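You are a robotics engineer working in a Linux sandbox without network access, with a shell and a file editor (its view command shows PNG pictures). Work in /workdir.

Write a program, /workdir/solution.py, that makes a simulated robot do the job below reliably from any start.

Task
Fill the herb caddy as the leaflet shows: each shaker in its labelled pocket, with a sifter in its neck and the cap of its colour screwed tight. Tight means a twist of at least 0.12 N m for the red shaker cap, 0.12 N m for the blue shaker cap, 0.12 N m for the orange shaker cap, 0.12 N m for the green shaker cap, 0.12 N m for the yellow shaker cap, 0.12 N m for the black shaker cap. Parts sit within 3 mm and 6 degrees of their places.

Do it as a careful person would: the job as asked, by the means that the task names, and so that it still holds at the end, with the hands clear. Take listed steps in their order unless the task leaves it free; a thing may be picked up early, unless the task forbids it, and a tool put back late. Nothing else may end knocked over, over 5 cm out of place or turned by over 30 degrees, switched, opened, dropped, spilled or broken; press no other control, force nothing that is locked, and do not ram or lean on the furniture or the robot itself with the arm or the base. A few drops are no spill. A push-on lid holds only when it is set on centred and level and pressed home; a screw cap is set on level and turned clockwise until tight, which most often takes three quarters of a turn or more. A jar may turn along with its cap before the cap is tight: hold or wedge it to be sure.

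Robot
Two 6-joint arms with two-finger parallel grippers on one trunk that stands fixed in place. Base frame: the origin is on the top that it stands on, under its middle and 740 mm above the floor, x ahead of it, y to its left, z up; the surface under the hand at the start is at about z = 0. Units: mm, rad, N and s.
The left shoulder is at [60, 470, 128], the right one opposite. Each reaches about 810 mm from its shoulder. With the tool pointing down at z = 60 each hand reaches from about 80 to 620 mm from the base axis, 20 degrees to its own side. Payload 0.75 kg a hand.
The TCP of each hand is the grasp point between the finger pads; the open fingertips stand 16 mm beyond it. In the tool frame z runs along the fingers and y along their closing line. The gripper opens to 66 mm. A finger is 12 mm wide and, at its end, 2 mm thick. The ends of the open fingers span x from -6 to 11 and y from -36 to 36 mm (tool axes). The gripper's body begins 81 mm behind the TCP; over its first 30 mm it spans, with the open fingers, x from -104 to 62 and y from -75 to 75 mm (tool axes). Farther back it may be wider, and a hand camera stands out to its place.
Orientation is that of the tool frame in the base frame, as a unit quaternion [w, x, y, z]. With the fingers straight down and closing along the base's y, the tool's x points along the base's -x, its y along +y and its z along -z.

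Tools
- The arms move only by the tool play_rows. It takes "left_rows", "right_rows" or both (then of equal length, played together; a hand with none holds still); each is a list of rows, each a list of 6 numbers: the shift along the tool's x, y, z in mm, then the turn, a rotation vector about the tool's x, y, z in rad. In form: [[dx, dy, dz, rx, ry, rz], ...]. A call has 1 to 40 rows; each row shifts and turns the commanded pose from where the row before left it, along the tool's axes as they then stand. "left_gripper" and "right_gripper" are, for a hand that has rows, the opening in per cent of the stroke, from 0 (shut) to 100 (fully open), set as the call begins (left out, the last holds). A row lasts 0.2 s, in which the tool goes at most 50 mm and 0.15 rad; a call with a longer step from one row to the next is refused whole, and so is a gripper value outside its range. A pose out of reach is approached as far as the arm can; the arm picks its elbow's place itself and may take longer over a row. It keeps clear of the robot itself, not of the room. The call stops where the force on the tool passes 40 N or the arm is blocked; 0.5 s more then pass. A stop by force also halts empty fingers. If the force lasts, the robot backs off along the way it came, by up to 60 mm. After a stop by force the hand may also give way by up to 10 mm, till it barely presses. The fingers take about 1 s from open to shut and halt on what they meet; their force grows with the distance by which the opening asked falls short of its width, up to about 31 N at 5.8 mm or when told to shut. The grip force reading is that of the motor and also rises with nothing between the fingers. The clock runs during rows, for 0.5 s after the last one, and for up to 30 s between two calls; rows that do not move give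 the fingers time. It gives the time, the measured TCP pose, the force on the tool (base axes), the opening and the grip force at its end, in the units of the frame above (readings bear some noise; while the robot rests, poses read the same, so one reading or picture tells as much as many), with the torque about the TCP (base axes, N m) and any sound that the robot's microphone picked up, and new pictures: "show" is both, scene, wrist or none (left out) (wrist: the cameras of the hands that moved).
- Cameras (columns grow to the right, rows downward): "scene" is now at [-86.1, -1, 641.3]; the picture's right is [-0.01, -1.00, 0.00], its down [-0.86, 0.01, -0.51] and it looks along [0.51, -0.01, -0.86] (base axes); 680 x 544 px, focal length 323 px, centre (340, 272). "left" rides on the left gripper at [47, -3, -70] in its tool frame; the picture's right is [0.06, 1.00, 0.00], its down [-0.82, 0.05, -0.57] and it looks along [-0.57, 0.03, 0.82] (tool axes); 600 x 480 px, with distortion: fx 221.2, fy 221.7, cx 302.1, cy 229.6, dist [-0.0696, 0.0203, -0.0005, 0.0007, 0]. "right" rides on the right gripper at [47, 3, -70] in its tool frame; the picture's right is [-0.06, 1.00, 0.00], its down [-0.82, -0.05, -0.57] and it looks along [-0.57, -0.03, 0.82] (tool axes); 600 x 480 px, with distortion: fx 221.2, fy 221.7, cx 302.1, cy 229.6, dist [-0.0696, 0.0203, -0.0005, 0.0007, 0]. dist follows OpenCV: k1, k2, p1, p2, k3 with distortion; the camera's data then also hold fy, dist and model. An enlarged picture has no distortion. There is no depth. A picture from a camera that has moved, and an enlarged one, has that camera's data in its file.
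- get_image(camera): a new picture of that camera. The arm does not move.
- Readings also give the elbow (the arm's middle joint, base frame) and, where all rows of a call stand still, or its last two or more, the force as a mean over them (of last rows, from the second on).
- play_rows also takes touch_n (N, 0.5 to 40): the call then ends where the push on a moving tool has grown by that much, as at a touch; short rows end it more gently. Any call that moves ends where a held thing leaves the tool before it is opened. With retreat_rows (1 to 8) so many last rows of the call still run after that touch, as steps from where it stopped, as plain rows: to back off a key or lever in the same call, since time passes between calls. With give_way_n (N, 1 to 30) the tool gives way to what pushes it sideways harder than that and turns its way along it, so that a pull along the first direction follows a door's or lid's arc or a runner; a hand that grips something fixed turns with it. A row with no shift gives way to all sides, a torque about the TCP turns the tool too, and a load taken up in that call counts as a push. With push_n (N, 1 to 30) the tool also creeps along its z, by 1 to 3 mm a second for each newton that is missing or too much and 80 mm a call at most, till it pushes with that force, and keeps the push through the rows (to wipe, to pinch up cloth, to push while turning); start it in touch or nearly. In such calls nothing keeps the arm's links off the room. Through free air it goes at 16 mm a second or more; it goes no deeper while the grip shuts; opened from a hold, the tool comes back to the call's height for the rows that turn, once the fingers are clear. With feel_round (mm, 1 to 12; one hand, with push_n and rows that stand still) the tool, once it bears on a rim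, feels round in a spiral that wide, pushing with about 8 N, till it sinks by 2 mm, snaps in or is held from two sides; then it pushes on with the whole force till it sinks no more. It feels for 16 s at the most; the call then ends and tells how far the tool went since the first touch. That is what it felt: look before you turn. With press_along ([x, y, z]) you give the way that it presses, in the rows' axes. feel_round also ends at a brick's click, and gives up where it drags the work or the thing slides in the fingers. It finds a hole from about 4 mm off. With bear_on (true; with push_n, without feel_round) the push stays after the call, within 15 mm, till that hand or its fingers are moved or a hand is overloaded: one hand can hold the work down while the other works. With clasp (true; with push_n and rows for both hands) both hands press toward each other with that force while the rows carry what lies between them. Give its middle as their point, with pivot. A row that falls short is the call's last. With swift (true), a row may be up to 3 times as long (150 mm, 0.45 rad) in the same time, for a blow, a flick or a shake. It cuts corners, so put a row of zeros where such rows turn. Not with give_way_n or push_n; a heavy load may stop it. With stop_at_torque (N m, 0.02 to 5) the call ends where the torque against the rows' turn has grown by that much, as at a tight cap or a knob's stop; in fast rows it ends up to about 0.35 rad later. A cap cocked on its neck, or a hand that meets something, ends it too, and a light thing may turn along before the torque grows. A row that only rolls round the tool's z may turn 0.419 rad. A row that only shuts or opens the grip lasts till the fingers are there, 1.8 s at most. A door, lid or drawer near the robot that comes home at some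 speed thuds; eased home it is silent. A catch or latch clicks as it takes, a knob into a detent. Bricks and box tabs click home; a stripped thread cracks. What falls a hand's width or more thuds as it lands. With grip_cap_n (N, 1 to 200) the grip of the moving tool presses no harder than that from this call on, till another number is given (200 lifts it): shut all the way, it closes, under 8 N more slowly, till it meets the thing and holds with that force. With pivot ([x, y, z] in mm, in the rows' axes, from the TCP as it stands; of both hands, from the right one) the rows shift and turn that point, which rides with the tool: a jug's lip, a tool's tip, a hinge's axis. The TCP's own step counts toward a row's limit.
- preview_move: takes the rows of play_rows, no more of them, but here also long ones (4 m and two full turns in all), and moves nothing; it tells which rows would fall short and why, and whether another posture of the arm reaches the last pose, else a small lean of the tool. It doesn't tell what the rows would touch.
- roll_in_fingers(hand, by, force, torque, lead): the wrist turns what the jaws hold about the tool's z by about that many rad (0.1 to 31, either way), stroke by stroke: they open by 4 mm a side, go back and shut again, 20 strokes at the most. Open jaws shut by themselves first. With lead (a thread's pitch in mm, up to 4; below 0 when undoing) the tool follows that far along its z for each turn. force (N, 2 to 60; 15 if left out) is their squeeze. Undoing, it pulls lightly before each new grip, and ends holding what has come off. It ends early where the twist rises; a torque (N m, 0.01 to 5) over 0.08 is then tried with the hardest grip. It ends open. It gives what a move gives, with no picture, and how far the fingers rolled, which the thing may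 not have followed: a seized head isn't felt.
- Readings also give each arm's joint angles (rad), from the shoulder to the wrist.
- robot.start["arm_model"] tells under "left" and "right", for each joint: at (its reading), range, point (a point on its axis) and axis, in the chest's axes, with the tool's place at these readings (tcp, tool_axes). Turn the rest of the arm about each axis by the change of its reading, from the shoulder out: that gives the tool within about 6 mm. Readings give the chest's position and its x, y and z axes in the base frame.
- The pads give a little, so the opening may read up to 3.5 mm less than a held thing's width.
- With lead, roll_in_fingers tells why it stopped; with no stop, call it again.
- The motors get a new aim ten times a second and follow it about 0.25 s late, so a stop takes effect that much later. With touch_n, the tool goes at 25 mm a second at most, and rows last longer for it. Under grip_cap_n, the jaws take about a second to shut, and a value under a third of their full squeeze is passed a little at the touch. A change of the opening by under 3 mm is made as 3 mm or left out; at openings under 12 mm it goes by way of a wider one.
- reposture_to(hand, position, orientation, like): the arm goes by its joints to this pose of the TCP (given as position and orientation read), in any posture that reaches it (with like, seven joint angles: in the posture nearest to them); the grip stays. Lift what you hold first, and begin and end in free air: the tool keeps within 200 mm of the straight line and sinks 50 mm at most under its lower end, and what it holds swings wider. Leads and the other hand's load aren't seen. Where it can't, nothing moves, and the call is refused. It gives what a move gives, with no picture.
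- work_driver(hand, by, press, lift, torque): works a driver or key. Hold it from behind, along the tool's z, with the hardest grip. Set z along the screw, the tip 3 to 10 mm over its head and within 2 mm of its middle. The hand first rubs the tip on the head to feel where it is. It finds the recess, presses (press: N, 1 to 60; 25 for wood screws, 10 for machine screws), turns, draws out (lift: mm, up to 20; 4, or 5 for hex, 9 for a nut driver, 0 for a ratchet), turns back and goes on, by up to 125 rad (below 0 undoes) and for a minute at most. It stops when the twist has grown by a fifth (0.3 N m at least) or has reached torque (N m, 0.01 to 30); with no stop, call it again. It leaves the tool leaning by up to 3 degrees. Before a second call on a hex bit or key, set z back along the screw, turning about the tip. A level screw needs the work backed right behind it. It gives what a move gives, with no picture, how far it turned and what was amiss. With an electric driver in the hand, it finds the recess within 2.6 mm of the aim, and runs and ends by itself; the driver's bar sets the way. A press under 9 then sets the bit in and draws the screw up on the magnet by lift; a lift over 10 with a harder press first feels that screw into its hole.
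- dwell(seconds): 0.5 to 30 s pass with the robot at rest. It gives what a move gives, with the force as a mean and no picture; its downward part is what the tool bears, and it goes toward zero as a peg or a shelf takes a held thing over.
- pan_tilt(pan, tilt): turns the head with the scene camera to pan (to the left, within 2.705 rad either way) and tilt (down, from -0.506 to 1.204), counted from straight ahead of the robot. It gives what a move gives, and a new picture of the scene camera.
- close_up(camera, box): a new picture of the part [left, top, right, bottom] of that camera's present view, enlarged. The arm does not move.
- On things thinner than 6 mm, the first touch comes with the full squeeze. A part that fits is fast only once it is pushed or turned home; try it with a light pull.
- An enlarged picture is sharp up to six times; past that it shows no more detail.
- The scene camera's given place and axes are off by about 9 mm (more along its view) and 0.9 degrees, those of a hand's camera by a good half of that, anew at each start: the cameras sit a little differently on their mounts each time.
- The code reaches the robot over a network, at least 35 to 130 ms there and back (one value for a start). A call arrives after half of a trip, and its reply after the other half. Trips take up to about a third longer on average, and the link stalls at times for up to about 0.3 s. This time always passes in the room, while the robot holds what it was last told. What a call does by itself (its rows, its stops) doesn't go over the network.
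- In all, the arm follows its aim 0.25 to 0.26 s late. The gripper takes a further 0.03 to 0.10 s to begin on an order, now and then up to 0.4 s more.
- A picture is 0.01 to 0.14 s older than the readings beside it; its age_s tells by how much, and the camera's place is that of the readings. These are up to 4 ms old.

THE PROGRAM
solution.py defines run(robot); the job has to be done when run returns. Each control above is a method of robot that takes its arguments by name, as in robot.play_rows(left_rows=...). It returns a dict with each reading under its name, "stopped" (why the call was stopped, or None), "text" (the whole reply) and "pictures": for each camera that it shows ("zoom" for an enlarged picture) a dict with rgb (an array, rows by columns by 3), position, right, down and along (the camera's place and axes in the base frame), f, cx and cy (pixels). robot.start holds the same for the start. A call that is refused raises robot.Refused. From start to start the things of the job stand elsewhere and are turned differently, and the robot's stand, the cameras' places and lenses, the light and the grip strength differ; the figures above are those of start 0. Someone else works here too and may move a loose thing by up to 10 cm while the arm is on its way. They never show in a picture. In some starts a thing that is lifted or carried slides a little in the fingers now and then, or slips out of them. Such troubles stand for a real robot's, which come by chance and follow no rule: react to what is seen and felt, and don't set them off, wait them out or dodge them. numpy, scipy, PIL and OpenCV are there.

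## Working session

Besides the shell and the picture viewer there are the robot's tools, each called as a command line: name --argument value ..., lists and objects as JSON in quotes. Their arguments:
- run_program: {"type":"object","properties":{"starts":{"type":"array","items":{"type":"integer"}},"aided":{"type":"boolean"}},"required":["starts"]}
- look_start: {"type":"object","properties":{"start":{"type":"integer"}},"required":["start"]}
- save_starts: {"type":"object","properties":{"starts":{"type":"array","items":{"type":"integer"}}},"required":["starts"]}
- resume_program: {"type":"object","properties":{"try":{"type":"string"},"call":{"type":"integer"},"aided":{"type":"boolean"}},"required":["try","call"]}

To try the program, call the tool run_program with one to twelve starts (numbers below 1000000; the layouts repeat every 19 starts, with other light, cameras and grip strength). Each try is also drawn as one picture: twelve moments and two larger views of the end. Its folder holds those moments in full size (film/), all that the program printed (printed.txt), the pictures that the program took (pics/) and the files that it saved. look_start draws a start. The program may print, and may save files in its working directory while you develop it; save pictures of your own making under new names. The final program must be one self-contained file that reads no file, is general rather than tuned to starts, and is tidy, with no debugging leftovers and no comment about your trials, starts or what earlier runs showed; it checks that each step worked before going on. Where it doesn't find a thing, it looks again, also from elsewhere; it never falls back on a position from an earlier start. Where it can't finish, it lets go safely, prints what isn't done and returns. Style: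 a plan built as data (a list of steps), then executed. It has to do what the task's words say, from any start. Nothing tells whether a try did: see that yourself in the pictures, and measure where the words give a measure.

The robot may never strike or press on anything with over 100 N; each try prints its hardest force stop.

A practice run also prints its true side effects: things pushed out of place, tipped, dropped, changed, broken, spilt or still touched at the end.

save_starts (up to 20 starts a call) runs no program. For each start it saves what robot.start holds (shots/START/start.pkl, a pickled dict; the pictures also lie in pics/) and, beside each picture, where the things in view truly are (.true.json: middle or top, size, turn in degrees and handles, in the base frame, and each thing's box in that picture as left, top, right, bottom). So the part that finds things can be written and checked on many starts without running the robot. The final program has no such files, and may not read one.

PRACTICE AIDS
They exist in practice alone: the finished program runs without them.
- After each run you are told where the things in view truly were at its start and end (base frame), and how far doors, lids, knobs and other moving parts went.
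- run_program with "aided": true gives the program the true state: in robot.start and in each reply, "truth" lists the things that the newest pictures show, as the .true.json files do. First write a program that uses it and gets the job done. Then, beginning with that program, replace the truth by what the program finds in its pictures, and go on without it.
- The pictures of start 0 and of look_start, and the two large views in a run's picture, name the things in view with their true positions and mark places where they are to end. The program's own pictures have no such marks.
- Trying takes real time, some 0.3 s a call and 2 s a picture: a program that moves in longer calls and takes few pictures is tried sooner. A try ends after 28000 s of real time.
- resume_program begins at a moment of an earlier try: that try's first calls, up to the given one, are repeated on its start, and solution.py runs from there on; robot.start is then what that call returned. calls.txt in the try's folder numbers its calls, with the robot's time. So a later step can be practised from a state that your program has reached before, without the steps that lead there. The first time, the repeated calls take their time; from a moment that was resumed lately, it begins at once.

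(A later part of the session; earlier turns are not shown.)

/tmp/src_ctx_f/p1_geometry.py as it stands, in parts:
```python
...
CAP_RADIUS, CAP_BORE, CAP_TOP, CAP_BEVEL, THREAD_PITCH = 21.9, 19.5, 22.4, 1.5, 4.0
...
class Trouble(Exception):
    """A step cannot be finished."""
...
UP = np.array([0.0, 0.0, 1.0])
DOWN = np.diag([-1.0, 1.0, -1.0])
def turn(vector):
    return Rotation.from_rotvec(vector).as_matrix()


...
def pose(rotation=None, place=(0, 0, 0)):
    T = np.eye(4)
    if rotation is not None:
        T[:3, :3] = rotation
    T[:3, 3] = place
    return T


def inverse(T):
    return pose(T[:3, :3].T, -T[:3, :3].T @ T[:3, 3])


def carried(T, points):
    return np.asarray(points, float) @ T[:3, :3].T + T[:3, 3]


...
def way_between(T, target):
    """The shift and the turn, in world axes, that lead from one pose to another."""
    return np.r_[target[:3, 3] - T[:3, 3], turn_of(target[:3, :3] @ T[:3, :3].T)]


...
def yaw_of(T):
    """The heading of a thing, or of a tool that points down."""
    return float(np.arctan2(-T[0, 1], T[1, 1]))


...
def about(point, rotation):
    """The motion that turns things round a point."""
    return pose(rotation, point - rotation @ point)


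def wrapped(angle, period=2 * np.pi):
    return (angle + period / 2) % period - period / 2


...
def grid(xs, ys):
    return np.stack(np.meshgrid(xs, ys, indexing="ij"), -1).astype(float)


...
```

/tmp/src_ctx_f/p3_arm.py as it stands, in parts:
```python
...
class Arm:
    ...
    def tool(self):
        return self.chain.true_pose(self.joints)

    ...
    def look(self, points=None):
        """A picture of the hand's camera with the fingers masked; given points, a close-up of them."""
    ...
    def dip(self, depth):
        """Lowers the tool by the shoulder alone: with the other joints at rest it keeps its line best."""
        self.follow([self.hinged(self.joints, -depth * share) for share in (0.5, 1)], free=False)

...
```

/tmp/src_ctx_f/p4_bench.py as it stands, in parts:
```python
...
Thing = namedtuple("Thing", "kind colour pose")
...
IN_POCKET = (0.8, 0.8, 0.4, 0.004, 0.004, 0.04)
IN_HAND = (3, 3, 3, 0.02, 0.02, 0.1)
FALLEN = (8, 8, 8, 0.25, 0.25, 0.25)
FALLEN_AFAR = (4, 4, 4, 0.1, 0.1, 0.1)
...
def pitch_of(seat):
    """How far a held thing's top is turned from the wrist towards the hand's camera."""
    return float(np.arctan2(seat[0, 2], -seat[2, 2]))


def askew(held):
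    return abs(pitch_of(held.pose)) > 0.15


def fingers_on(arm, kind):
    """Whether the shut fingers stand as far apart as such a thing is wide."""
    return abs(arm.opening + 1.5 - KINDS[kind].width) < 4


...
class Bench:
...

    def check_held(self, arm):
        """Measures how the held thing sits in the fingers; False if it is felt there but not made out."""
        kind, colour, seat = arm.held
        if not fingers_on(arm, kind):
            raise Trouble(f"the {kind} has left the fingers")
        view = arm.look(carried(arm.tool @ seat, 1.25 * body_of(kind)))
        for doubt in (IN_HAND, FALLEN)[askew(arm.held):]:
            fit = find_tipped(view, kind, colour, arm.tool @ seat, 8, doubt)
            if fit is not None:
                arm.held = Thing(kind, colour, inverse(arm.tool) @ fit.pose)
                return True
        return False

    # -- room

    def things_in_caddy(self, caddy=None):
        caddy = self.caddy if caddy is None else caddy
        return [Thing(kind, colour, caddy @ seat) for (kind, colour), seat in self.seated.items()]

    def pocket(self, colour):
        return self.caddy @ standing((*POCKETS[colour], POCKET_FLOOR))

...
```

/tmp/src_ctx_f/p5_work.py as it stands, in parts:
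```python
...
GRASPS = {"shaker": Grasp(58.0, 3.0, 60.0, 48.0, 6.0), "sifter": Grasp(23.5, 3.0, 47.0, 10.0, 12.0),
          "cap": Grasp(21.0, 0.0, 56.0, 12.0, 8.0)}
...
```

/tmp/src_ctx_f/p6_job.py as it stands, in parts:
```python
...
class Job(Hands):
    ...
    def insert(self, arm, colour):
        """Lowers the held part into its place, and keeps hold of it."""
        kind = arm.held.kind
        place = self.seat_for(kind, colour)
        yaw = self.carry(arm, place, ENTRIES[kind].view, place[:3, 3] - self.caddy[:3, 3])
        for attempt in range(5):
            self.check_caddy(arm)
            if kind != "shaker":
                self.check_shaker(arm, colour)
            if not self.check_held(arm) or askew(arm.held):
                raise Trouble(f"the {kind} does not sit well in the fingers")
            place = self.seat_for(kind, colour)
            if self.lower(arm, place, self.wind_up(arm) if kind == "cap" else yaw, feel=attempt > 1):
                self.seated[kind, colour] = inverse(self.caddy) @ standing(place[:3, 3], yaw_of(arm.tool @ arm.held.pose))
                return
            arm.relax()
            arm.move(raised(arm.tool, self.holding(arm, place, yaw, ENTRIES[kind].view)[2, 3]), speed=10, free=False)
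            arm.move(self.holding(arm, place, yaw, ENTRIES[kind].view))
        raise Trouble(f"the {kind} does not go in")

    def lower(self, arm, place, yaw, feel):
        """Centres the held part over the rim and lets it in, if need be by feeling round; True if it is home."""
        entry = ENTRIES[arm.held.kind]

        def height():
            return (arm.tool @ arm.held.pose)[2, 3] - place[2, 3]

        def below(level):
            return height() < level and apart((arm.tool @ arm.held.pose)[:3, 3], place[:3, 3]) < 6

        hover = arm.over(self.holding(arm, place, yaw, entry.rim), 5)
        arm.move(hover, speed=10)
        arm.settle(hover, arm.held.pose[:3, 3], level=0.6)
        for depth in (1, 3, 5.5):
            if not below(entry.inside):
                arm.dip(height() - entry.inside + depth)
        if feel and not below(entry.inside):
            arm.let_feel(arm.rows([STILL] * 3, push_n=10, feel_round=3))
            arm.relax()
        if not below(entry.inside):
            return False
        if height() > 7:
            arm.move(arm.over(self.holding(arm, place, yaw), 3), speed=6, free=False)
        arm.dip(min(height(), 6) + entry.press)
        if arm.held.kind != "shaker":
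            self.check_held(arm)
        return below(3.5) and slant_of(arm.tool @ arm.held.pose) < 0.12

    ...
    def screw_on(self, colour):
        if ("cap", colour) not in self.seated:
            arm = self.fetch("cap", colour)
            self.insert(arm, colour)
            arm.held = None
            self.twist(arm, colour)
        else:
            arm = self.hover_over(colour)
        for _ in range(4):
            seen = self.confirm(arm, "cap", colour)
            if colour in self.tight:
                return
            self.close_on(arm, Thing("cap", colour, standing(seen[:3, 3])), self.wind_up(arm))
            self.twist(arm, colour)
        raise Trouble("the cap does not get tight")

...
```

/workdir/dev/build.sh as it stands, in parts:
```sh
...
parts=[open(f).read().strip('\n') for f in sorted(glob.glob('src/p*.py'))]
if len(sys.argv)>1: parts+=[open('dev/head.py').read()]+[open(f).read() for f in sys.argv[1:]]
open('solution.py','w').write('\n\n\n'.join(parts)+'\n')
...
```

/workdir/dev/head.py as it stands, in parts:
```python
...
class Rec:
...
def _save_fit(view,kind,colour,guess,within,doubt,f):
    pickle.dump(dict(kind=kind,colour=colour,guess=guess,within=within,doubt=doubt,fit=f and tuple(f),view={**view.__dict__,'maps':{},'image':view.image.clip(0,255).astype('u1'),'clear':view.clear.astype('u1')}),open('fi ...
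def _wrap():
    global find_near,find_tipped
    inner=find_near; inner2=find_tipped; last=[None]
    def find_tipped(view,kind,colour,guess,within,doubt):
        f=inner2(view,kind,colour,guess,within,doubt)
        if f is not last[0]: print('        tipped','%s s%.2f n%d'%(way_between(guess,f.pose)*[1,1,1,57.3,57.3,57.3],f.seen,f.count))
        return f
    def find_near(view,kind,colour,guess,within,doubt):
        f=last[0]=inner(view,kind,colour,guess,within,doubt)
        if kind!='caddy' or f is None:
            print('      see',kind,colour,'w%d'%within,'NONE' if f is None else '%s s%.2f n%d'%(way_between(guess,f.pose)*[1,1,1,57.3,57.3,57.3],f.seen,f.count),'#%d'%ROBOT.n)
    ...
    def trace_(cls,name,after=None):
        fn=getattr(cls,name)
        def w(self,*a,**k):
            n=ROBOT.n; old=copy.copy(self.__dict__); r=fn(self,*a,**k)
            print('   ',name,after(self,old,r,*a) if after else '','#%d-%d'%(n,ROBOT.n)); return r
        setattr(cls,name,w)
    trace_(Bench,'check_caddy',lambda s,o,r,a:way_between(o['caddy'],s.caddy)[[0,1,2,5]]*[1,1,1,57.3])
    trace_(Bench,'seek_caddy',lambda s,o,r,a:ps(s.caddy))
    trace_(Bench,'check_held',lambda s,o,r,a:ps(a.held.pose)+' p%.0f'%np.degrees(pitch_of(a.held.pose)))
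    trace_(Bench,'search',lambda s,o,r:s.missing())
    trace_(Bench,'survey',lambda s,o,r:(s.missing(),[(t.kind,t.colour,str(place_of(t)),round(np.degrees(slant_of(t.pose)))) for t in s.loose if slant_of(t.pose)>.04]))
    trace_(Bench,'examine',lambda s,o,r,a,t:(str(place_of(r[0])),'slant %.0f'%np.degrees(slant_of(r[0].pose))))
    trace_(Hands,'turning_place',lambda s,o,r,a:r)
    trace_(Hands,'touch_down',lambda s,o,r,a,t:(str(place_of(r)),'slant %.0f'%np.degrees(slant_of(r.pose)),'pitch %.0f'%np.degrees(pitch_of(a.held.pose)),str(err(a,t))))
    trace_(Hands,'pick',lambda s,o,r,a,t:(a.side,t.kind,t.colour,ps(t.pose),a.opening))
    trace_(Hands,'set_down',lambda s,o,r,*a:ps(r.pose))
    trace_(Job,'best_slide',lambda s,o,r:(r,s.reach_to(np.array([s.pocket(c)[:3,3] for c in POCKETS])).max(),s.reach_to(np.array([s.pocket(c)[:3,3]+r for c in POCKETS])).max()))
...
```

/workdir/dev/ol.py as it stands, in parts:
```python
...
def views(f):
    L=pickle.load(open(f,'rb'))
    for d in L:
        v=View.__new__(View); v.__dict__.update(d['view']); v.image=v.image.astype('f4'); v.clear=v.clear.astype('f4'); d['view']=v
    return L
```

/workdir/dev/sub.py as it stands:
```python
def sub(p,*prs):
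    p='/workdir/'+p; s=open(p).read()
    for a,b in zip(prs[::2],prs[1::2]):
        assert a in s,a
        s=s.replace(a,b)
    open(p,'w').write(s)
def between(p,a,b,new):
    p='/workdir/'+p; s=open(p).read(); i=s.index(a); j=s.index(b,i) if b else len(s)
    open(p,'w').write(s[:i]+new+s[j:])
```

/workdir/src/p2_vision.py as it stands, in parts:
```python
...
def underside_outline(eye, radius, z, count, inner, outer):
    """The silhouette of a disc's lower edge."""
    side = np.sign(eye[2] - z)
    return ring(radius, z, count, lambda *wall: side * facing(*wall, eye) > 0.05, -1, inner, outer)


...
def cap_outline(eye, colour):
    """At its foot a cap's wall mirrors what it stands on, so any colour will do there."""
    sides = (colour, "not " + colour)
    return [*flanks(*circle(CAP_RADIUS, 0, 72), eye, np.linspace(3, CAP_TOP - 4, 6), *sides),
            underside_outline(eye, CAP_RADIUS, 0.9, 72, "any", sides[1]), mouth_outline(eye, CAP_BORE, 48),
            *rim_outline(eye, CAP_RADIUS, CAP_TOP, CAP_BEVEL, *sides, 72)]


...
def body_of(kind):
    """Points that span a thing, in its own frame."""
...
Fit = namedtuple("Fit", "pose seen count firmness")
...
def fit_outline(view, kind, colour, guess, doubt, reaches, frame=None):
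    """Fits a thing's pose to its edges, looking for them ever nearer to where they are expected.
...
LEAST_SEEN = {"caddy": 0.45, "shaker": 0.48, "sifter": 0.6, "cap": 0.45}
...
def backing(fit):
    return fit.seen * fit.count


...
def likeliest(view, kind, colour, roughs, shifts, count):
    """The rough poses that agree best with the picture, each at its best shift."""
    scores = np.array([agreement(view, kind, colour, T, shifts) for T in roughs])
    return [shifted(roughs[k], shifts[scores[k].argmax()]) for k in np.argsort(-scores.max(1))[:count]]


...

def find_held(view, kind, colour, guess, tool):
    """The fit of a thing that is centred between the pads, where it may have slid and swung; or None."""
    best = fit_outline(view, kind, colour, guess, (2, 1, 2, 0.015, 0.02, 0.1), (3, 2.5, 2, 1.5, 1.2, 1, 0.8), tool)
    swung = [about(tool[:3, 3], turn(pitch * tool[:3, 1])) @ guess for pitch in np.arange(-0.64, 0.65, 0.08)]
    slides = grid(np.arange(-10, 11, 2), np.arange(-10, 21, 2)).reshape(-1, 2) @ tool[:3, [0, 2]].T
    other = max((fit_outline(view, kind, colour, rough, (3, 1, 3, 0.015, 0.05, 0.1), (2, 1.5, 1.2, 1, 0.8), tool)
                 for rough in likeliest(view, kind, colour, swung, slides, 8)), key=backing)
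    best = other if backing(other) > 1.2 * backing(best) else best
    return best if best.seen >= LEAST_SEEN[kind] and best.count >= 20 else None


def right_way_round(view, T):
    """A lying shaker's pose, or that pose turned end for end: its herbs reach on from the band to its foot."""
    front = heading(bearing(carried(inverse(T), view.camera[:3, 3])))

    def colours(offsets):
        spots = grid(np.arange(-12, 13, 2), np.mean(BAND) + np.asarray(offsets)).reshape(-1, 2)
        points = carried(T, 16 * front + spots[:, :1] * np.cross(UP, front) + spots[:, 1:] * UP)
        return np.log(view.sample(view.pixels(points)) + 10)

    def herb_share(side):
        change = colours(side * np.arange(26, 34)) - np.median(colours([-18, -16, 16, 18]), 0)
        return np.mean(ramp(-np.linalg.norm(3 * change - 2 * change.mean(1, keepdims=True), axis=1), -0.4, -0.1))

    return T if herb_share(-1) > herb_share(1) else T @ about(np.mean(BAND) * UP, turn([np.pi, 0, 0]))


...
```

View /workdir/pics/m.png

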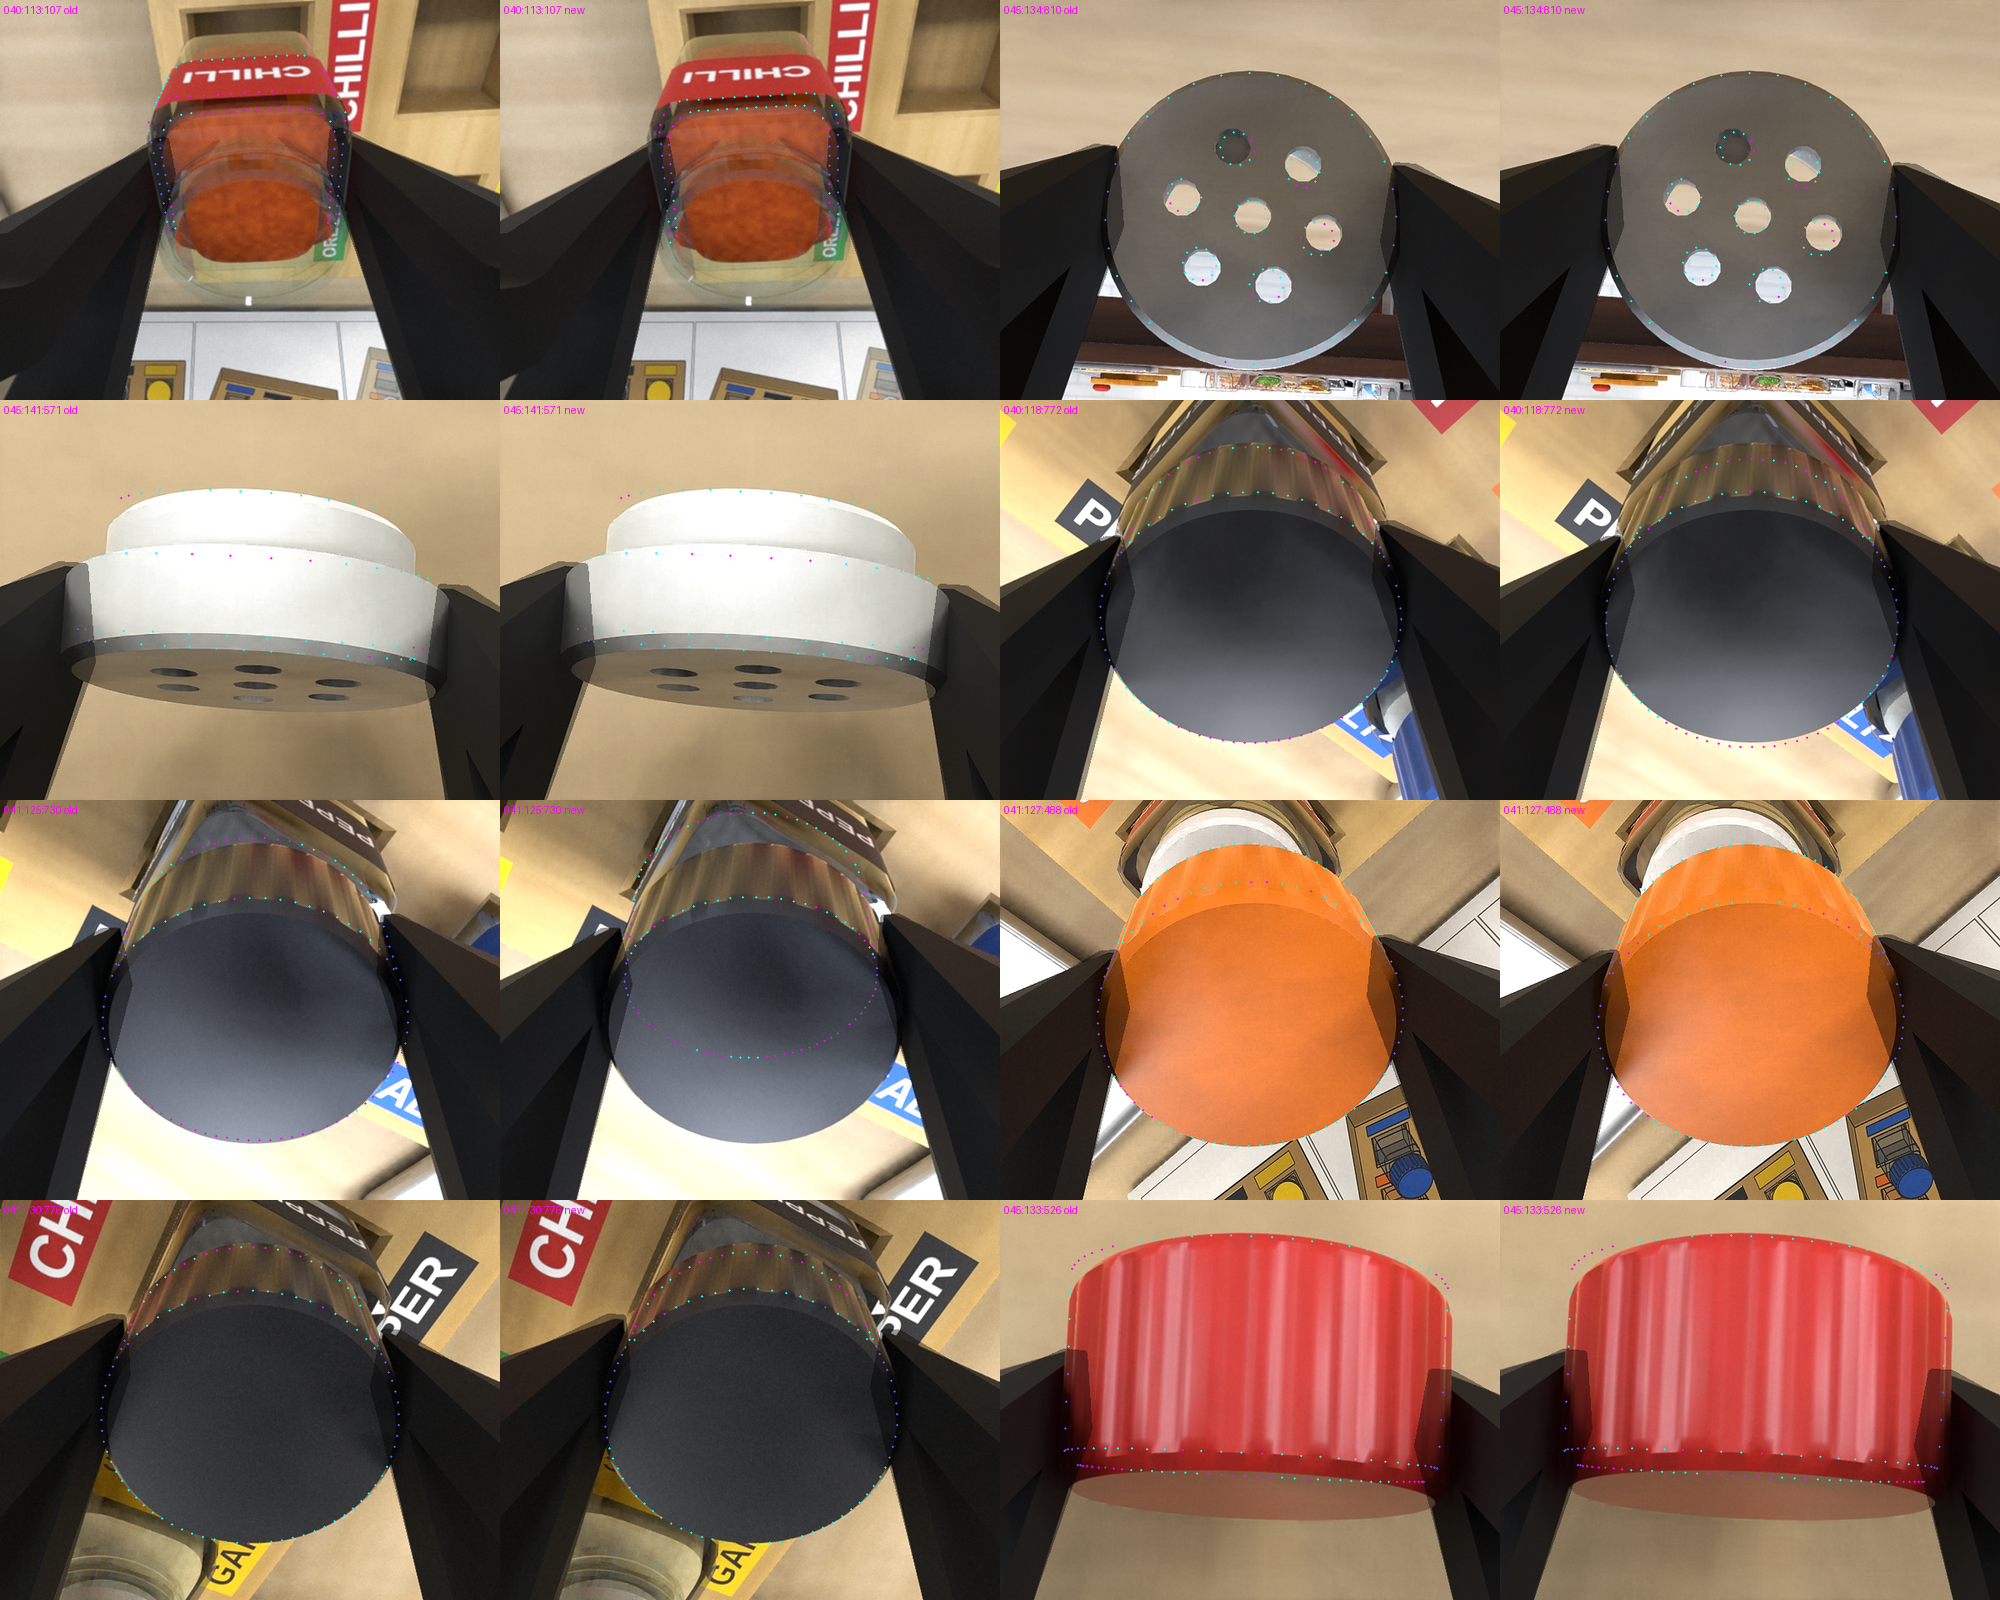

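```bash
cd /workdir && python3 - <<'E'
import sys; sys.path.insert(0,'dev')
from sub import *
sub('src/p2_vision.py','''    """At its foot a cap's wall mirrors what it stands on, so any colour will do there."""
    sides = (colour, "not " + colour)
''','''    """A cap is glossy: at its foot any colour will do, and from close by a black one is merely dark."""
    sides = ("dark", "bright") if colour == "black" and np.linalg.norm(eye) < 125 else (colour, "not " + colour)
''','''underside_outline(eye, CAP_RADIUS, 0.9, 72, "any", sides[1])''','''underside_outline(eye, CAP_RADIUS, 0.9, 72, "any", "any" if sides[0] == "dark" else sides[1])''')
E
cat > dev/ht2.py <<'E'
from ol import *
from multiprocessing import Pool
def nominal(d):
    g=GRASPS[d['kind']]; s=d['seat']
    if abs(pitch_of(s))>.5: return s
    t=yaw_of(s); t-=wrapped(t,np.pi/2) if d['kind']=='shaker' else 0
    return pose(DOWN@turn(-t*UP),(g.ahead,0,g.height))
def one(i):
    d=D[i]; view,kind,colour,tool=d['view'],d['kind'],d['colour'],d['tool']; guess=tool@nominal(d)
    best = fit_outline(view, kind, colour, guess, (2, 1, 2, 0.015, 0.01, 0.1), (3, 2.5, 2, 1.5, 1.2, 1, 0.8), tool)
    swung = [about(tool[:3, 3], turn(pitch * tool[:3, 1])) @ guess for pitch in np.arange(-0.64, 0.65, 0.08)]
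    slides = grid(np.arange(-10, 11, 2), np.arange(-10, 21, 2)).reshape(-1, 2) @ tool[:3, [0, 2]].T
    others=[fit_outline(view, kind, colour, rough, (3, 1, 3, 0.015, 0.05, 0.1), (2, 1.5, 1.2, 1, 0.8), tool) for rough in likeliest(view, kind, colour, swung, slides, 8)]
    return tuple(best),[tuple(o) for o in others]
D=[x for r in sys.argv[2:] for x in views('/tmp/held_%s_%s.pkl'%(r,sys.argv[1]))]
with Pool(2) as p: R=p.map(one,range(len(D)))
def s(d,f): T=inverse(d['tool'])@f.pose; return '%s p%.0f s%.2f n%d'%(np.round(T[:3,3],1),np.degrees(pitch_of(T)),f.seen,f.count)
N=[]
for d,(b,os_) in zip(D,R):
    b=Fit(*b); o=max((Fit(*o) for o in os_),key=backing); T=inverse(d['tool'])@b.pose
    if backing(o)>1.15*backing(b): print(d['name'],d['colour'],s(d,b),'|',s(d,o),'r%.2f'%(backing(o)/max(backing(b),1)))
    elif abs(pitch_of(T))<.3: N.append(np.r_[T[:3,3],np.degrees(pitch_of(T)),b.seen,d['colour']=='black'])
N=np.array(N); print(len(N),N.mean(0),N.std(0),np.percentile(N[:,4],[1,5,25])); B=N[N[:,5]>0]
if len(B): print('black',B.mean(0),B.std(0),B[:,4].min())
E
python3 dev/ht2.py shaker 040 041 045; python3 dev/ht2.py cap 040 041 045;  python3 dev/ht2.py sifter 040 041 045
```

```text
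040:115:262 black [ 2.7  0.1 58.2] p0 s0.62 n45 | [ 2.8 -0.1 58. ] p-0 s0.73 n53 r1.37
040:118:73 orange [ 2.8 -0.2 59. ] p0 s0.59 n48 | [ 2.7 -0.3 59.9] p0 s0.65 n53 r1.20
040:118:140 green [ 2.5 -0.5 58.4] p-0 s0.76 n60 | [ 2.1 -0.3 60.4] p-1 s0.80 n66 r1.15
040:119:88 orange [ 2.3 -0.1 58. ] p0 s0.83 n63 | [ 2.1 -0.  58.9] p0 s0.88 n69 r1.17
040:120:201 black [ 3.4 -0.5 58.8] p0 s0.64 n49 | [ 3.1 -0.9 59.2] p1 s0.69 n54 r1.20
041:122:225 black [ 3.2  0.1 58.1] p-1 s0.64 n50 | [ 3.9 -0.4 61.3] p-3 s0.72 n59 r1.32
041:122:249 yellow [ 1.3 -0.5 59.6] p0 s0.76 n58 | [ 0.7 -0.7 62.5] p0 s0.80 n65 r1.18
041:124:244 black [ 3.6  0.3 58.9] p0 s0.78 n61 | [ 3.4  0.3 60.1] p0 s0.85 n66 r1.17
041:125:142 red [ 2.8  0.1 57.7] p0 s0.62 n49 | [ 2.8  0.3 58.2] p-0 s0.67 n53 r1.17
041:125:262 yellow [ 1.3  0.9 56.9] p0 s0.63 n50 | [ 1.1  0.9 57.8] p0 s0.68 n54 r1.15
041:126:263 yellow [ 2.8 -0.2 58.1] p0 s0.83 n59 | [ 2.9 -0.2 58. ] p-0 s0.91 n64 r1.19
041:127:84 orange [ 2.5 -0.1 57.5] p0 s0.80 n64 | [ 2.3 -0.1 57.8] p0 s0.86 n70 r1.18
041:211:258 yellow [ 2.9  0.1 59.1] p0 s0.77 n64 | [ 2.9  0.1 58.9] p0 s0.83 n69 r1.16
041:212:191 black [ 2.9 -0.3 56.1] p0 s0.68 n54 | [ 2.8  0.2 56.4] p0 s0.76 n60 r1.23
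045:132:85 orange [ 0.3  0.1 63.9] p0 s0.25 n21 | [ 8.3  0.4 65.4] p0 s0.79 n54 r8.07
045:132:273 yellow [ 2.5 -1.  59.6] p-0 s0.65 n48 | [-14.5   0.5  59.1] p17 s0.88 n44 r1.24
045:134:351 black [ 2.2 -1.2 59.2] p1 s0.54 n42 | [ 2.9 -0.7 70.9] p0 s0.68 n67 r2.00
045:134:369 black [ 2.6 -1.5 60. ] p0 s0.54 n43 | [ 4.7 -0.7 70.8] p-2 s0.63 n62 r1.66
045:134:386 black [ 2.2 -1.1 61.8] p0 s0.63 n52 | [ 4.8 -0.4 70. ] p-2 s0.70 n69 r1.46
045:134:398 black [ 2.  -1.5 63. ] p0 s0.58 n47 | [ 3.8 -0.2 70.1] p-1 s0.70 n69 r1.76
045:134:409 black [ 1.8 -1.3 62.6] p0 s0.60 n50 | [ 3.8 -0.4 69.8] p-0 s0.69 n68 r1.57
045:134:434 black [ 3.6 -1.2 63.9] p-1 s0.54 n46 | [ 6.3 -0.5 72.9] p-3 s0.86 n86 r2.97
045:134:448 black [ 3.7 -0.8 63.2] p-1 s0.54 n45 | [ 7.6 -0.2 73.5] p-4 s0.91 n92 r3.43
045:134:458 black [ 3.7 -1.4 64.1] p-1 s0.52 n45 | [ 8.8 -0.6 72.7] p-5 s0.84 n85 r3.04
045:134:472 black [ 4.3 -1.6 62.2] p-0 s0.45 n36 | [20.5  0.7 69.7] p-18 s0.77 n73 r3.46
045:134:485 black [ 4.7 -1.3 62.7] p-1 s0.51 n43 | [28.8  0.9 65.4] p-27 s0.76 n70 r2.42
045:134:509 black [ 4.5 -0.6 64.6] p-2 s0.55 n47 | [30.4  0.9 65.3] p-27 s0.69 n63 r1.68
045:134:528 black [ 45.9  -0.1 -17.9] p-124 s0.64 n48 | [53.8  0.1  3.5] p-88 s0.91 n59 r1.74
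045:134:543 black [39.  -0.3 37.6] p-48 s0.55 n37 | [37.7 -0.  40.5] p-43 s0.59 n41 r1.19
045:137:236 black [ 0.7 -1.2 64.9] p1 s0.50 n45 | [ 5.4  0.  70.8] p-4 s0.77 n76 r2.59
045:137:253 black [ 1.  -1.  62.8] p1 s0.46 n39 | [ 6.9  0.5 71.3] p-5 s0.75 n75 r3.14
045:137:272 black [ 0.5  1.1 62.6] p1 s0.49 n42 | [ 2.1 -1.8 67.4] p2 s0.67 n62 r2.04
045:137:289 black [ 3.5 -1.1 60.6] p1 s0.55 n39 | [ 5.8 -2.  66.6] p-3 s0.75 n70 r2.46
045:138:113 orange [ 1.5 -0.3 57.5] p0 s0.80 n59 | [ 1.5 -0.4 57.5] p0 s0.86 n64 r1.18
045:138:262 blue [ 3.   0.5 59.2] p0 s0.79 n62 | [ 2.9 -0.2 59.8] p0 s0.93 n71 r1.35
045:139:109 red [ 1.3  0.2 66.5] p0 s0.36 n31 | [ 3.9 -0.1 68. ] p1 s0.80 n74 r5.33
045:139:198 blue [ 1.8 -1.2 62.3] p0 s0.43 n35 | [-17.1  -0.2  54.8] p21 s0.71 n39 r1.83
045:139:211 blue [ 1.8 -0.5 62.5] p0 s0.48 n39 | [-20.1   0.3  53.9] p24 s0.75 n41 r1.65
045:139:469 black [51.8  1.3  5.9] p-93 s0.70 n62 | [47.2  0.3 12.9] p-90 s0.84 n74 r1.44
045:140:301 green [ 1.8 -0.9 58.5] p1 s0.42 n33 | [12.9 -0.2 57.2] p-10 s0.74 n58 r3.13
045:140:312 green [ 1.6 -0.3 59.7] p1 s0.44 n36 | [12.9 -0.5 57.3] p-10 s0.74 n58 r2.70
045:140:325 green [-0.2  0.  56.8] p1 s0.52 n39 | [18.  -0.4 55.1] p-16 s0.74 n59 r2.15
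045:140:338 green [-1.3 -0.3 60.7] p1 s0.51 n41 | [18.  -0.3 55.1] p-16 s0.85 n68 r2.79
045:141:232 black [ 3.5 -0.4 58.4] p0 s0.46 n38 | [11.4 -0.7 57.1] p-13 s0.65 n54 r2.02
045:141:246 black [ 5.1 -0.1 56.3] p-2 s0.64 n52 | [11.4 -0.9 55.7] p-13 s0.71 n58 r1.23
045:141:259 black [ 3.2 -0.3 58.5] p1 s0.49 n40 | [13.5 -0.5 55.4] p-15 s0.67 n56 r1.94
045:141:270 black [ 3.3  0.5 60.2] p1 s0.51 n42 | [13.5 -0.6 54.1] p-15 s0.73 n59 r2.00
045:141:281 black [ 3.8  0.1 59.1] p0 s0.46 n37 | [13.6 -0.8 54.4] p-15 s0.70 n57 r2.37
045:141:296 black [ 4.4  0.4 57.4] p-0 s0.51 n41 | [13.6 -0.5 56. ] p-16 s0.75 n62 r2.23
045:141:321 black [ 4.5  0.3 58.4] p0 s0.47 n38 | [16.7  0.  52.9] p-19 s0.70 n54 r2.10
231 [ 2.82 -0.07 58.62 -0.01  0.79  0.16] [0.71 0.41 1.32 0.29 0.08 0.37] [0.61 0.65 0.75]
black [ 2.8  -0.14 58.66  0.11  0.69  1.  ] [0.83 0.45 1.39 0.46 0.06 0.  ] 0.5853658536585366
040:112:535 red [ 0.5  0.  20.6] p0 s0.90 n69 | [ 2.3 -0.1 18.5] p-4 s0.96 n75 r1.17
040:112:583 red [-0.4 -0.8 20.5] p0 s0.76 n57 | [-0.5 -0.8 20.5] p1 s0.83 n62 r1.18
040:112:720 blue [-0.4 -0.1 20.1] p0 s0.77 n57 | [ 1.1 -0.1 18.5] p-5 s0.83 n62 r1.17
040:113:457 orange [-0.3 -0.2 19.2] p0 s0.82 n62 | [ 0.6 -0.3 18.4] p-4 s0.89 n68 r1.20
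040:113:464 orange [-0.2 -0.2 19.2] p1 s0.88 n66 | [ 0.8 -0.2 18.2] p-4 s0.97 n74 r1.24
040:113:541 red [ 0.3 -0.1 20.7] p1 s0.83 n63 | [ 0.3 -0.1 20.7] p1 s0.91 n69 r1.20
040:113:676 blue [-1.4 -0.  18.8] p1 s0.89 n67 | [-1.5  0.1 18.7] p1 s0.95 n73 r1.16
040:114:729 black [-0.7 -0.1 22.5] p0 s0.88 n68 | [-1.1 -0.2 22.9] p2 s0.96 n75 r1.20
040:114:766 black [-0.4 -0.4 21.6] p1 s0.77 n59 | [-0.7 -0.6 21.4] p2 s0.84 n65 r1.21
040:114:812 yellow [ 0.5 -0.  20.8] p1 s0.87 n67 | [ 1.1 -0.1 20.4] p-4 s0.94 n72 r1.15
040:115:653 green [-0.3 -0.1 21.5] p0 s0.90 n69 | [-0.2 -0.1 21.4] p1 s0.99 n73 r1.16
040:115:720 blue [-1.   0.1 20.6] p0 s0.77 n57 | [-0.5  0.  20.4] p-4 s0.83 n62 r1.17
040:118:511 orange [ 0.8 -0.1 20.2] p1 s0.85 n64 | [ 1.9 -0.2 19.1] p-3 s0.93 n69 r1.18
040:118:555 red [-0.5 -0.  19.8] p1 s0.95 n72 | [ 0.2 -0.1 19.4] p-5 s1.00 n79 r1.16
040:118:562 red [-0.4 -0.1 19.6] p1 s0.89 n68 | [-1.   0.  20.1] p3 s0.95 n74 r1.15
040:118:706 blue [ 0.4 -0.1 21.3] p1 s0.83 n65 | [-0.  -0.1 21.6] p2 s0.94 n72 r1.24
040:119:538 red [ 0.5 -0.2 20. ] p1 s0.74 n56 | [ 0.5 -0.1 20. ] p2 s0.81 n61 r1.20
040:120:493 orange [-0.5  0.1 20.1] p1 s0.91 n68 | [-0.1  0.1 19.9] p-2 s1.00 n75 r1.22
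040:120:536 red [ 0.3  0.1 21. ] p0 s0.70 n54 | [ 0.9 -0.  21. ] p-5 s0.75 n58 r1.15
040:120:621 green [ 0.4 -0.1 20.1] p1 s0.79 n61 | [ 0.3 -0.1 20.2] p2 s0.88 n68 r1.24
040:121:595 red [ 0.3 -0.1 20.5] p-0 s0.69 n51 | [ 0.9 -0.  20. ] p-4 s0.81 n61 r1.41
041:122:504 red [-1.8 -0.3 20.3] p0 s0.85 n66 | [-2.6 -0.2 21.4] p1 s0.94 n73 r1.22
041:122:563 green [ 0.6  0.1 20.9] p1 s0.83 n62 | [ 0.7  0.1 20.8] p0 s0.89 n67 r1.17
041:122:690 black [ 0.1  0.2 21. ] p-0 s0.82 n63 | [ 0.2  0.2 20.9] p-1 s0.90 n69 r1.20
041:123:529 red [-0.2 -0.1 19.8] p0 s0.67 n50 | [ 0.6 -0.  19.2] p-4 s0.77 n58 r1.35
041:123:589 green [ 0.3  0.1 19.1] p1 s0.93 n68 | [ 0.8  0.1 18.7] p-4 s1.00 n73 r1.15
041:124:533 red [-0.4 -0.1 18.9] p1 s0.89 n67 | [ 0.4 -0.  18.5] p-4 s0.97 n72 r1.17
041:125:474 orange [-1.1 -0.1 20.7] p-0 s0.73 n57 | [-1.4 -0.2 21. ] p2 s0.78 n62 r1.15
041:125:650 blue [ 0.2 -0.1 20. ] p0 s0.88 n66 | [ 0.1 -0.1 20.2] p1 s0.96 n71 r1.17
041:125:803 yellow [-0.6  0.  19.6] p1 s0.89 n65 | [-0.7  0.  19.6] p1 s0.97 n71 r1.19
041:126:573 red [-1.3 -0.  20.9] p0 s0.92 n69 | [-0.8 -0.1 20.7] p-1 s0.99 n74 r1.15
041:126:706 blue [ 0.7 -0.  17.5] p0 s0.90 n65 | [ 0.7 -0.  17.5] p1 s0.97 n70 r1.16
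041:127:488 orange [ 1.1 -0.1 21.6] p0 s0.86 n65 | [ 1.1 -0.  21.6] p1 s0.93 n71 r1.19
041:127:497 orange [ 1.3 -0.1 21. ] p-1 s0.91 n70 | [ 1.4 -0.  21.1] p-3 s1.00 n77 r1.21
041:128:505 red [ 0.8 -0.1 20.9] p1 s0.94 n73 | [ 0.6 -0.1 21.1] p2 s1.00 n79 r1.16
041:128:514 red [ 1.1 -0.1 20.9] p1 s0.86 n67 | [ 0.9 -0.1 21. ] p1 s0.95 n74 r1.22
041:128:558 green [-0.4 -0.2 21.3] p1 s0.89 n68 | [-0.7 -0.2 21.6] p2 s0.96 n74 r1.17
041:128:653 blue [ 1.  -0.1 20.3] p0 s0.78 n61 | [ 0.5 -0.1 21. ] p1 s0.88 n68 r1.26
041:129:583 green [ 0.7  0.1 20.9] p1 s0.93 n69 | [ 0.1 -0.  21.5] p1 s0.99 n75 r1.15
041:129:771 yellow [ 0.5 -0.1 20.2] p0 s0.92 n68 | [-0.1 -0.1 21.1] p1 s1.00 n75 r1.20
041:130:509 orange [-0.  -0.2 21.1] p1 s0.88 n65 | [ 0.6 -0.2 20.5] p-3 s0.95 n70 r1.16
041:130:645 green [-1.1  0.1 21.4] p2 s0.88 n67 | [-0.7  0.1 21.3] p-3 s0.96 n73 r1.19
041:131:671 blue [ 0.7  0.  20.6] p0 s0.81 n63 | [ 0.6  0.1 20.7] p1 s0.90 n69 r1.22
041:212:503 orange [ 0.4  0.  19.9] p0 s0.86 n65 | [ 1.   0.  19.6] p-3 s0.97 n73 r1.28
041:212:574 red [-0.1 -0.1 20.6] p1 s0.79 n61 | [ 0.9 -0.2 19.8] p-5 s0.89 n68 r1.26
041:212:724 black [ 0.3  0.1 21.6] p0 s0.86 n65 | [-0.4  0.1 22.2] p2 s0.92 n70 r1.16
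041:212:795 yellow [ 0.3 -0.1 21. ] p0 s0.88 n68 | [ 1.2 -0.1 20.3] p-5 s0.96 n74 r1.18
045:132:866 yellow [ 0.3  0.  22.4] p0 s0.89 n67 | [ 1.   0.1 22.1] p-5 s0.96 n74 r1.19
045:133:545 red [-1.1 -0.  19.8] p0 s0.86 n66 | [-1.2 -0.  19.9] p1 s0.95 n73 r1.22
045:134:930 red [-1.   0.1 19.7] p1 s0.92 n68 | [-0.7  0.2 19.4] p-4 s0.99 n73 r1.15
045:137:709 red [-1.1 -0.  21.6] p1 s0.87 n65 | [-1.3 -0.1 21.8] p1 s0.95 n70 r1.18
045:137:717 red [-1.  -0.2 21.2] p1 s0.75 n56 | [-1.1 -0.1 21.2] p2 s0.86 n64 r1.32
045:137:863 blue [-0.4  0.2 20.4] p0 s0.70 n56 | [-0.6  0.1 20.6] p1 s0.78 n61 r1.22
045:138:618 red [-0.6  0.1 20.2] p1 s0.86 n65 | [-1.   0.3 20.6] p2 s0.92 n71 r1.18
045:138:662 green [-0.  -0.2 20.3] p0 s0.89 n66 | [-0.5 -0.2 21.2] p1 s0.96 n72 r1.17
045:138:777 blue [ 0.7 -0.4 22.1] p0 s0.75 n58 | [ 0.1 -0.4 22.9] p0 s0.86 n66 r1.29
045:138:802 blue [ 0.3 -0.7 22.3] p0 s0.82 n64 | [-0.3 -0.6 23.1] p2 s0.92 n70 r1.23
045:138:816 blue [ 0.2 -0.6 22.5] p1 s0.84 n64 | [-0.4 -0.6 23. ] p2 s0.91 n69 r1.16
045:138:893 blue [-4.1 -0.2 16.1] p39 s0.90 n46 | [-1.3 -0.9 18.1] p25 s0.96 n50 r1.16
045:140:856 green [ 0.2  0.1 20.3] p1 s0.85 n64 | [ 1.  -0.  19.5] p-4 s0.93 n69 r1.18
045:140:968 blue [ 1.5  0.1 18.7] p0 s0.44 n33 | [-2.7  0.  15.3] p1 s1.00 n70 r4.82
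045:140:988 blue [-0.9  2.7 23.6] p1 s0.41 n34 | [-4.1 -0.1 10.3] p6 s0.80 n52 r2.99
045:140:1010 blue [-1.8  0.3 18.8] p-1 s0.50 n36 | [-4.2  0.1  9.4] p11 s0.94 n58 r3.01
335 [-0.18 -0.02 20.51  0.61  0.91  0.17] [0.71 0.15 0.89 0.47 0.07 0.38] [0.7  0.78 0.88]
black [-0.28  0.01 20.47  0.74  0.92  1.  ] [0.66 0.18 0.81 0.43 0.07 0.  ] 0.6710526315789473
040:113:433 None [ 3.3 -0.  24.2] p-0 s0.91 n85 | [-0.7  0.2 29.7] p3 s0.98 n92 r1.16
040:114:386 None [ 1.   0.2 23.5] p0 s0.86 n80 | [ 1.7 -0.1 22.9] p-3 s0.95 n87 r1.20
045:132:501 None [ 2.6 -0.1 25.5] p0 s0.55 n51 | [ 6.3  0.1 23. ] p-23 s1.00 n93 r3.29
045:134:724 None [ 5.2 -0.1 26.4] p0 s0.86 n80 | [ 7.3  0.  24.6] p-2 s1.00 n92 r1.34
045:141:571 None [10.  -1.5 27.7] p-61 s0.82 n45 | [ 8.  -0.8 31.5] p-59 s0.92 n54 r1.34
353 [ 3.22 -0.02 22.77 -0.03  0.98  0.  ] [0.72 0.1  1.01 0.21 0.02 0.  ] [0.92 0.95 0.98]
```

```bash
cd /workdir && python3 - <<'E'
import sys; sys.path.insert(0,'dev')
from sub import *
between('src/p2_vision.py','def find_held(','def right_way_round(','''def find_held(view, kind, colour, guess, tool, trust):
    """The fit of a thing that is centred between the pads, or None.

    It counts as having slid or swung there only if that fits `trust` times as well as the guess.
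    """
    best = fit_outline(view, kind, colour, guess, (2, 1, 2, 0.015, 0.01, 0.1), (3, 2.5, 2, 1.5, 1.2, 1, 0.8), tool)
    swung = [about(tool[:3, 3], turn(pitch * tool[:3, 1])) @ guess for pitch in np.arange(-0.64, 0.65, 0.08)]
    slides = grid(np.arange(-10, 11, 2), np.arange(-10, 21, 2)).reshape(-1, 2) @ tool[:3, [0, 2]].T
    other = max((fit_outline(view, kind, colour, rough, (3, 1, 3, 0.015, 0.05, 0.1), (2, 1.5, 1.2, 1, 0.8), tool)
                 for rough in likeliest(view, kind, colour, swung, slides, 8)), key=backing)
    best = other if backing(other) > trust * backing(best) else best
    return best if best.seen >= LEAST_SEEN[kind] and best.count >= 20 else None


''')
between('src/p4_bench.py','    def check_held(','    # -- room','''    def check_held(self, arm, doubted=False):
        """Measures how the held thing sits in the fingers; False if it is felt there but not made out."""
        kind, colour, seat = arm.held
        if not fingers_on(arm, kind):
            raise Trouble(f"the {kind} has left the fingers")
        view = arm.look(carried(arm.tool @ seat, 1.25 * body_of(kind)))
        fit = find_held(view, kind, colour, arm.tool @ seat, arm.tool, 1.1 if doubted or askew(arm.held) else 1.4)
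        if fit is not None:
            arm.held = Thing(kind, colour, inverse(arm.tool) @ fit.pose)
        return fit is not None

''')
sub('src/p4_bench.py','IN_HAND = (3, 3, 3, 0.02, 0.02, 0.1)\n','')
sub('src/p6_job.py','if not self.check_held(arm) or askew','if not self.check_held(arm, doubted=attempt > 0) or askew',
'''        arm.dip(min(height(), 6) + entry.press)
''','''        for _ in range(4):
            before = height()
            arm.dip(min(before, 6) + entry.press)
            if not 2.5 < height() < before - 2:
                break
''')
sub('dev/head.py','''    trace_(Bench,'check_held',lambda s,o,r,a:''','''    trace_(Bench,'check_held',lambda s,o,r,a,*k:''',
'''    global find_near,find_tipped
''','''    global find_near,find_tipped,find_held
    inner3=find_held
    def find_held(view,kind,colour,guess,tool,trust):
        f=inner3(view,kind,colour,guess,tool,trust)
        print('      see',kind,colour,'w8','NONE' if f is None else '%s s%.2f n%d'%(way_between(guess,f.pose)*[1,1,1,57.3,57.3,57.3],f.seen,f.count),'#%d'%ROBOT.n)
        if f is None or f.seen<.62 or np.linalg.norm(way_between(guess,f.pose)[:3])>3: _save_fit(view,kind,colour,guess,8,None,f)
        return f
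''')
E
awk '/^STEP 19 /,/^FAILED/' runs/045_start140/out.txt | cut -c1-190 | head -70
```

```text
STEP 19 screw the blue cap tight call 887 t 1399.9 real 1667
      see cap blue w20 [ 3.3 -1.1  2.1  0.  -0.1  5.2] s1.00 n94 #892
    examine ('[316.5 302.4  18.1]', 'slant 0') #891-892
      see cap blue w8 [ 0.5  0.  -1.  -0.1 -0.1 -1.7] s0.96 n94 #894
    pick ('left', 'cap', 'blue', '[313.2 303.5   4.8] y-11.6 t0.2', 42.9) #887-897
    check_caddy [-0.2 -0.8 -0.2  0.1] #899-900
      see shaker blue w2 NONE #901
      see cap blue w8 [ 0.6 -0.2  0.3  0.5  0.4 -1.1] s0.88 n67 #902
    check_held [-0.2  0.1 19.9] y-12.3 t0.9 p1 #901-902
DROP cap blue [228.9  69.1 114.6] gap -44 #903
    dip ('11.2', '[ 0.  -0.2 -2. ]', [-2.1, 6.0, 11.8]) #908-909
    dip ('11.2', '[ 0.3 -0.4 -0.1]', [-4.6, 8.3, 15.5]) #909-910
    dip ('13.6', '[-0.  -0.9  0.2]', [-4.3, 9.3, 16.5]) #910-911
    lower (False, '[ 0.3 -2.3 18.3 -0.3  0.1]', 'r431') #905-911
    check_caddy [-0.1 -0.1 -0.  -0.1] #914-915
      see shaker blue w2 NONE #916
screw the blue cap tight: the cap has left the fingers
    survey ([('cap', 'blue')], []) #922-928
    survey ([('cap', 'blue')], []) #928-932
    search [] #932-935
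      see cap blue w20 [-0.8  1.4  1.2  0.4 -0.1 -6.3] s0.97 n93 #938
    examine ('[227.4  70.   94.7]', 'slant 2') #937-938
      see cap blue w8 [ -0.1  -0.1  -0.8   0.3  -0.2 -10.2] s0.95 n93 #940
    pick ('left', 'cap', 'blue', '[228.3  68.3  82.3] y2.2 t1.9', 41.9) #935-943
    check_caddy [ 0.1 -0.  -0.1  0.1] #945-946
      see shaker blue w2 NONE #947
      see cap blue w8 [-1.   0.2  0.2  0.4 -0.1 -1.9] s0.89 n68 #948
    check_held [-1.4  0.1 21.4] y-47.7 t0.4 p-0 #947-948
    dip ('13.7', '[ 0.5 -0.3  0. ]', [-3.4, 8.7, 23.6]) #958-959
    dip ('15.7', '[ 0.1 -0.3 -0.1]', [-5.0, 14.3, 24.6]) #959-960
    dip ('18.2', '[-0.3 -1.  -6.2]', [-4.6, 10.1, 21.3]) #960-961
    lower (False, '[ 0.9 -2.5 16.5  1.3 -1. ]', 'r431') #949-961
    check_caddy [-0.1  0.1  0.3  0.1] #965-966
      see shaker blue w2 NONE #967
      see cap blue w8 [-0.7  0.2  6.4 -0.  -0.1 -0.6] s1.00 n69 #968
    check_held [-2.2  0.  15. ] y-47.1 t0.4 p-0 #967-968
    dip ('11.5', '[ 0.5 -0.4 -0.7]', [-1.7, 6.3, 20.1]) #978-979
    dip ('12.8', '[ 0.9 -0.9 -1.4]', [-1.0, 6.2, 21.6]) #979-980
    dip ('13.8', '[ 1.  -1.4 -3.3]', [-0.5, 5.4, 20.4]) #980-981
    lower (False, '[ 4.4 -2.9 15.1  2.4 -1. ]', 'r431') #969-981
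    check_caddy [ 0.1  0.  -0.1 -0.1] #985-986
      see shaker blue w2 NONE #987
      see cap blue w8 [-0.5 -0.2  5.7 -1.   4.2 -0.2] s0.86 n56 #988
    check_held [-2.8  0.2  9.2] y-46.8 t3.9 p4 #987-988
    dip ('13.3', '[ 0.3 -0.8 -0.2]', [-6.3, 11.7, 23.7]) #998-999
    dip ('15.1', '[ 0.5 -0.7 -0.1]', [-5.2, 10.0, 24.4]) #999-1000
    dip ('17.6', '[ 0.8 -1.  -0.2]', [-4.7, 10.9, 25.6]) #1000-1001
    FEEL 1002 ['the left tool went since the first touch: [0.1, -0.7, 0.0]']
    lower (False, '[-1.4 -5.5 22.1  1.9 -1.1]', 'r431') #989-1003
    check_caddy [ 0.1 -0.3  0.2  0. ] #1007-1008
      see shaker blue w2 NONE #1009
      see cap blue w8 [-0.5  0.2  0.4  1.1  5.2  2.4] s0.97 n61 #1010
    check_held [-3.3  0.1  8.8] y-48.7 t9.1 p9 #1009-1010
screw the blue cap tight: the cap does not sit well in the fingers
    survey ([], []) #1014-1020
    !! 1022 stopped in row 7 (left hand): the force on the tool passed its limit at 47 N (the readings are from after the stop); the commanded pose is now the measured one []
screw the blue cap tight: the left arm was stopped: stopped in row 7 (left hand): the force on the tool passed its limit at 47 N (the readings are from after the stop); the commanded pose is
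    survey ([], []) #1027-1032
    !! 1034 stopped in row 7 (left hand): the force on the tool passed its limit at 65 N (the readings are from after the stop); the commanded pose is now the measured one []
screw the blue cap tight: the left arm was stopped: stopped in row 7 (left hand): the force on the tool passed its limit at 65 N (the readings are from after the stop); the commanded pose is
    survey ([], []) #1039-1044
    !! 1046 stopped in row 7 (left hand): the force on the tool passed its limit at 40 N (the readings are from after the stop); the commanded pose is now the measured one []
screw the blue cap tight: the left arm was stopped: stopped in row 7 (left hand): the force on the tool passed its limit at 40 N (the readings are from after the stop); the commanded pose is
    survey ([], []) #1051-1056
    !! 1058 stopped in row 7 (left hand): the force on the tool passed its limit at 47 N (the readings are from after the stop); the commanded pose is now the measured one []
screw the blue cap tight: the left arm was stopped: stopped in row 7 (left hand): the force on the tool passed its limit at 47 N (the readings are from after the stop); the commanded pose is
    survey ([], []) #1063-1068
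    !! 1070 stopped in row 8 (left hand): the force on the tool passed its limit at 48 N (the readings are from after the stop); the commanded pose is now the measured one []
screw the blue cap tight: the left arm was stopped: stopped in row 8 (left hand): the force on the tool passed its limit at 48 N (the readings are from after the stop); the commanded pose is
FAILED screw the blue cap tight
```

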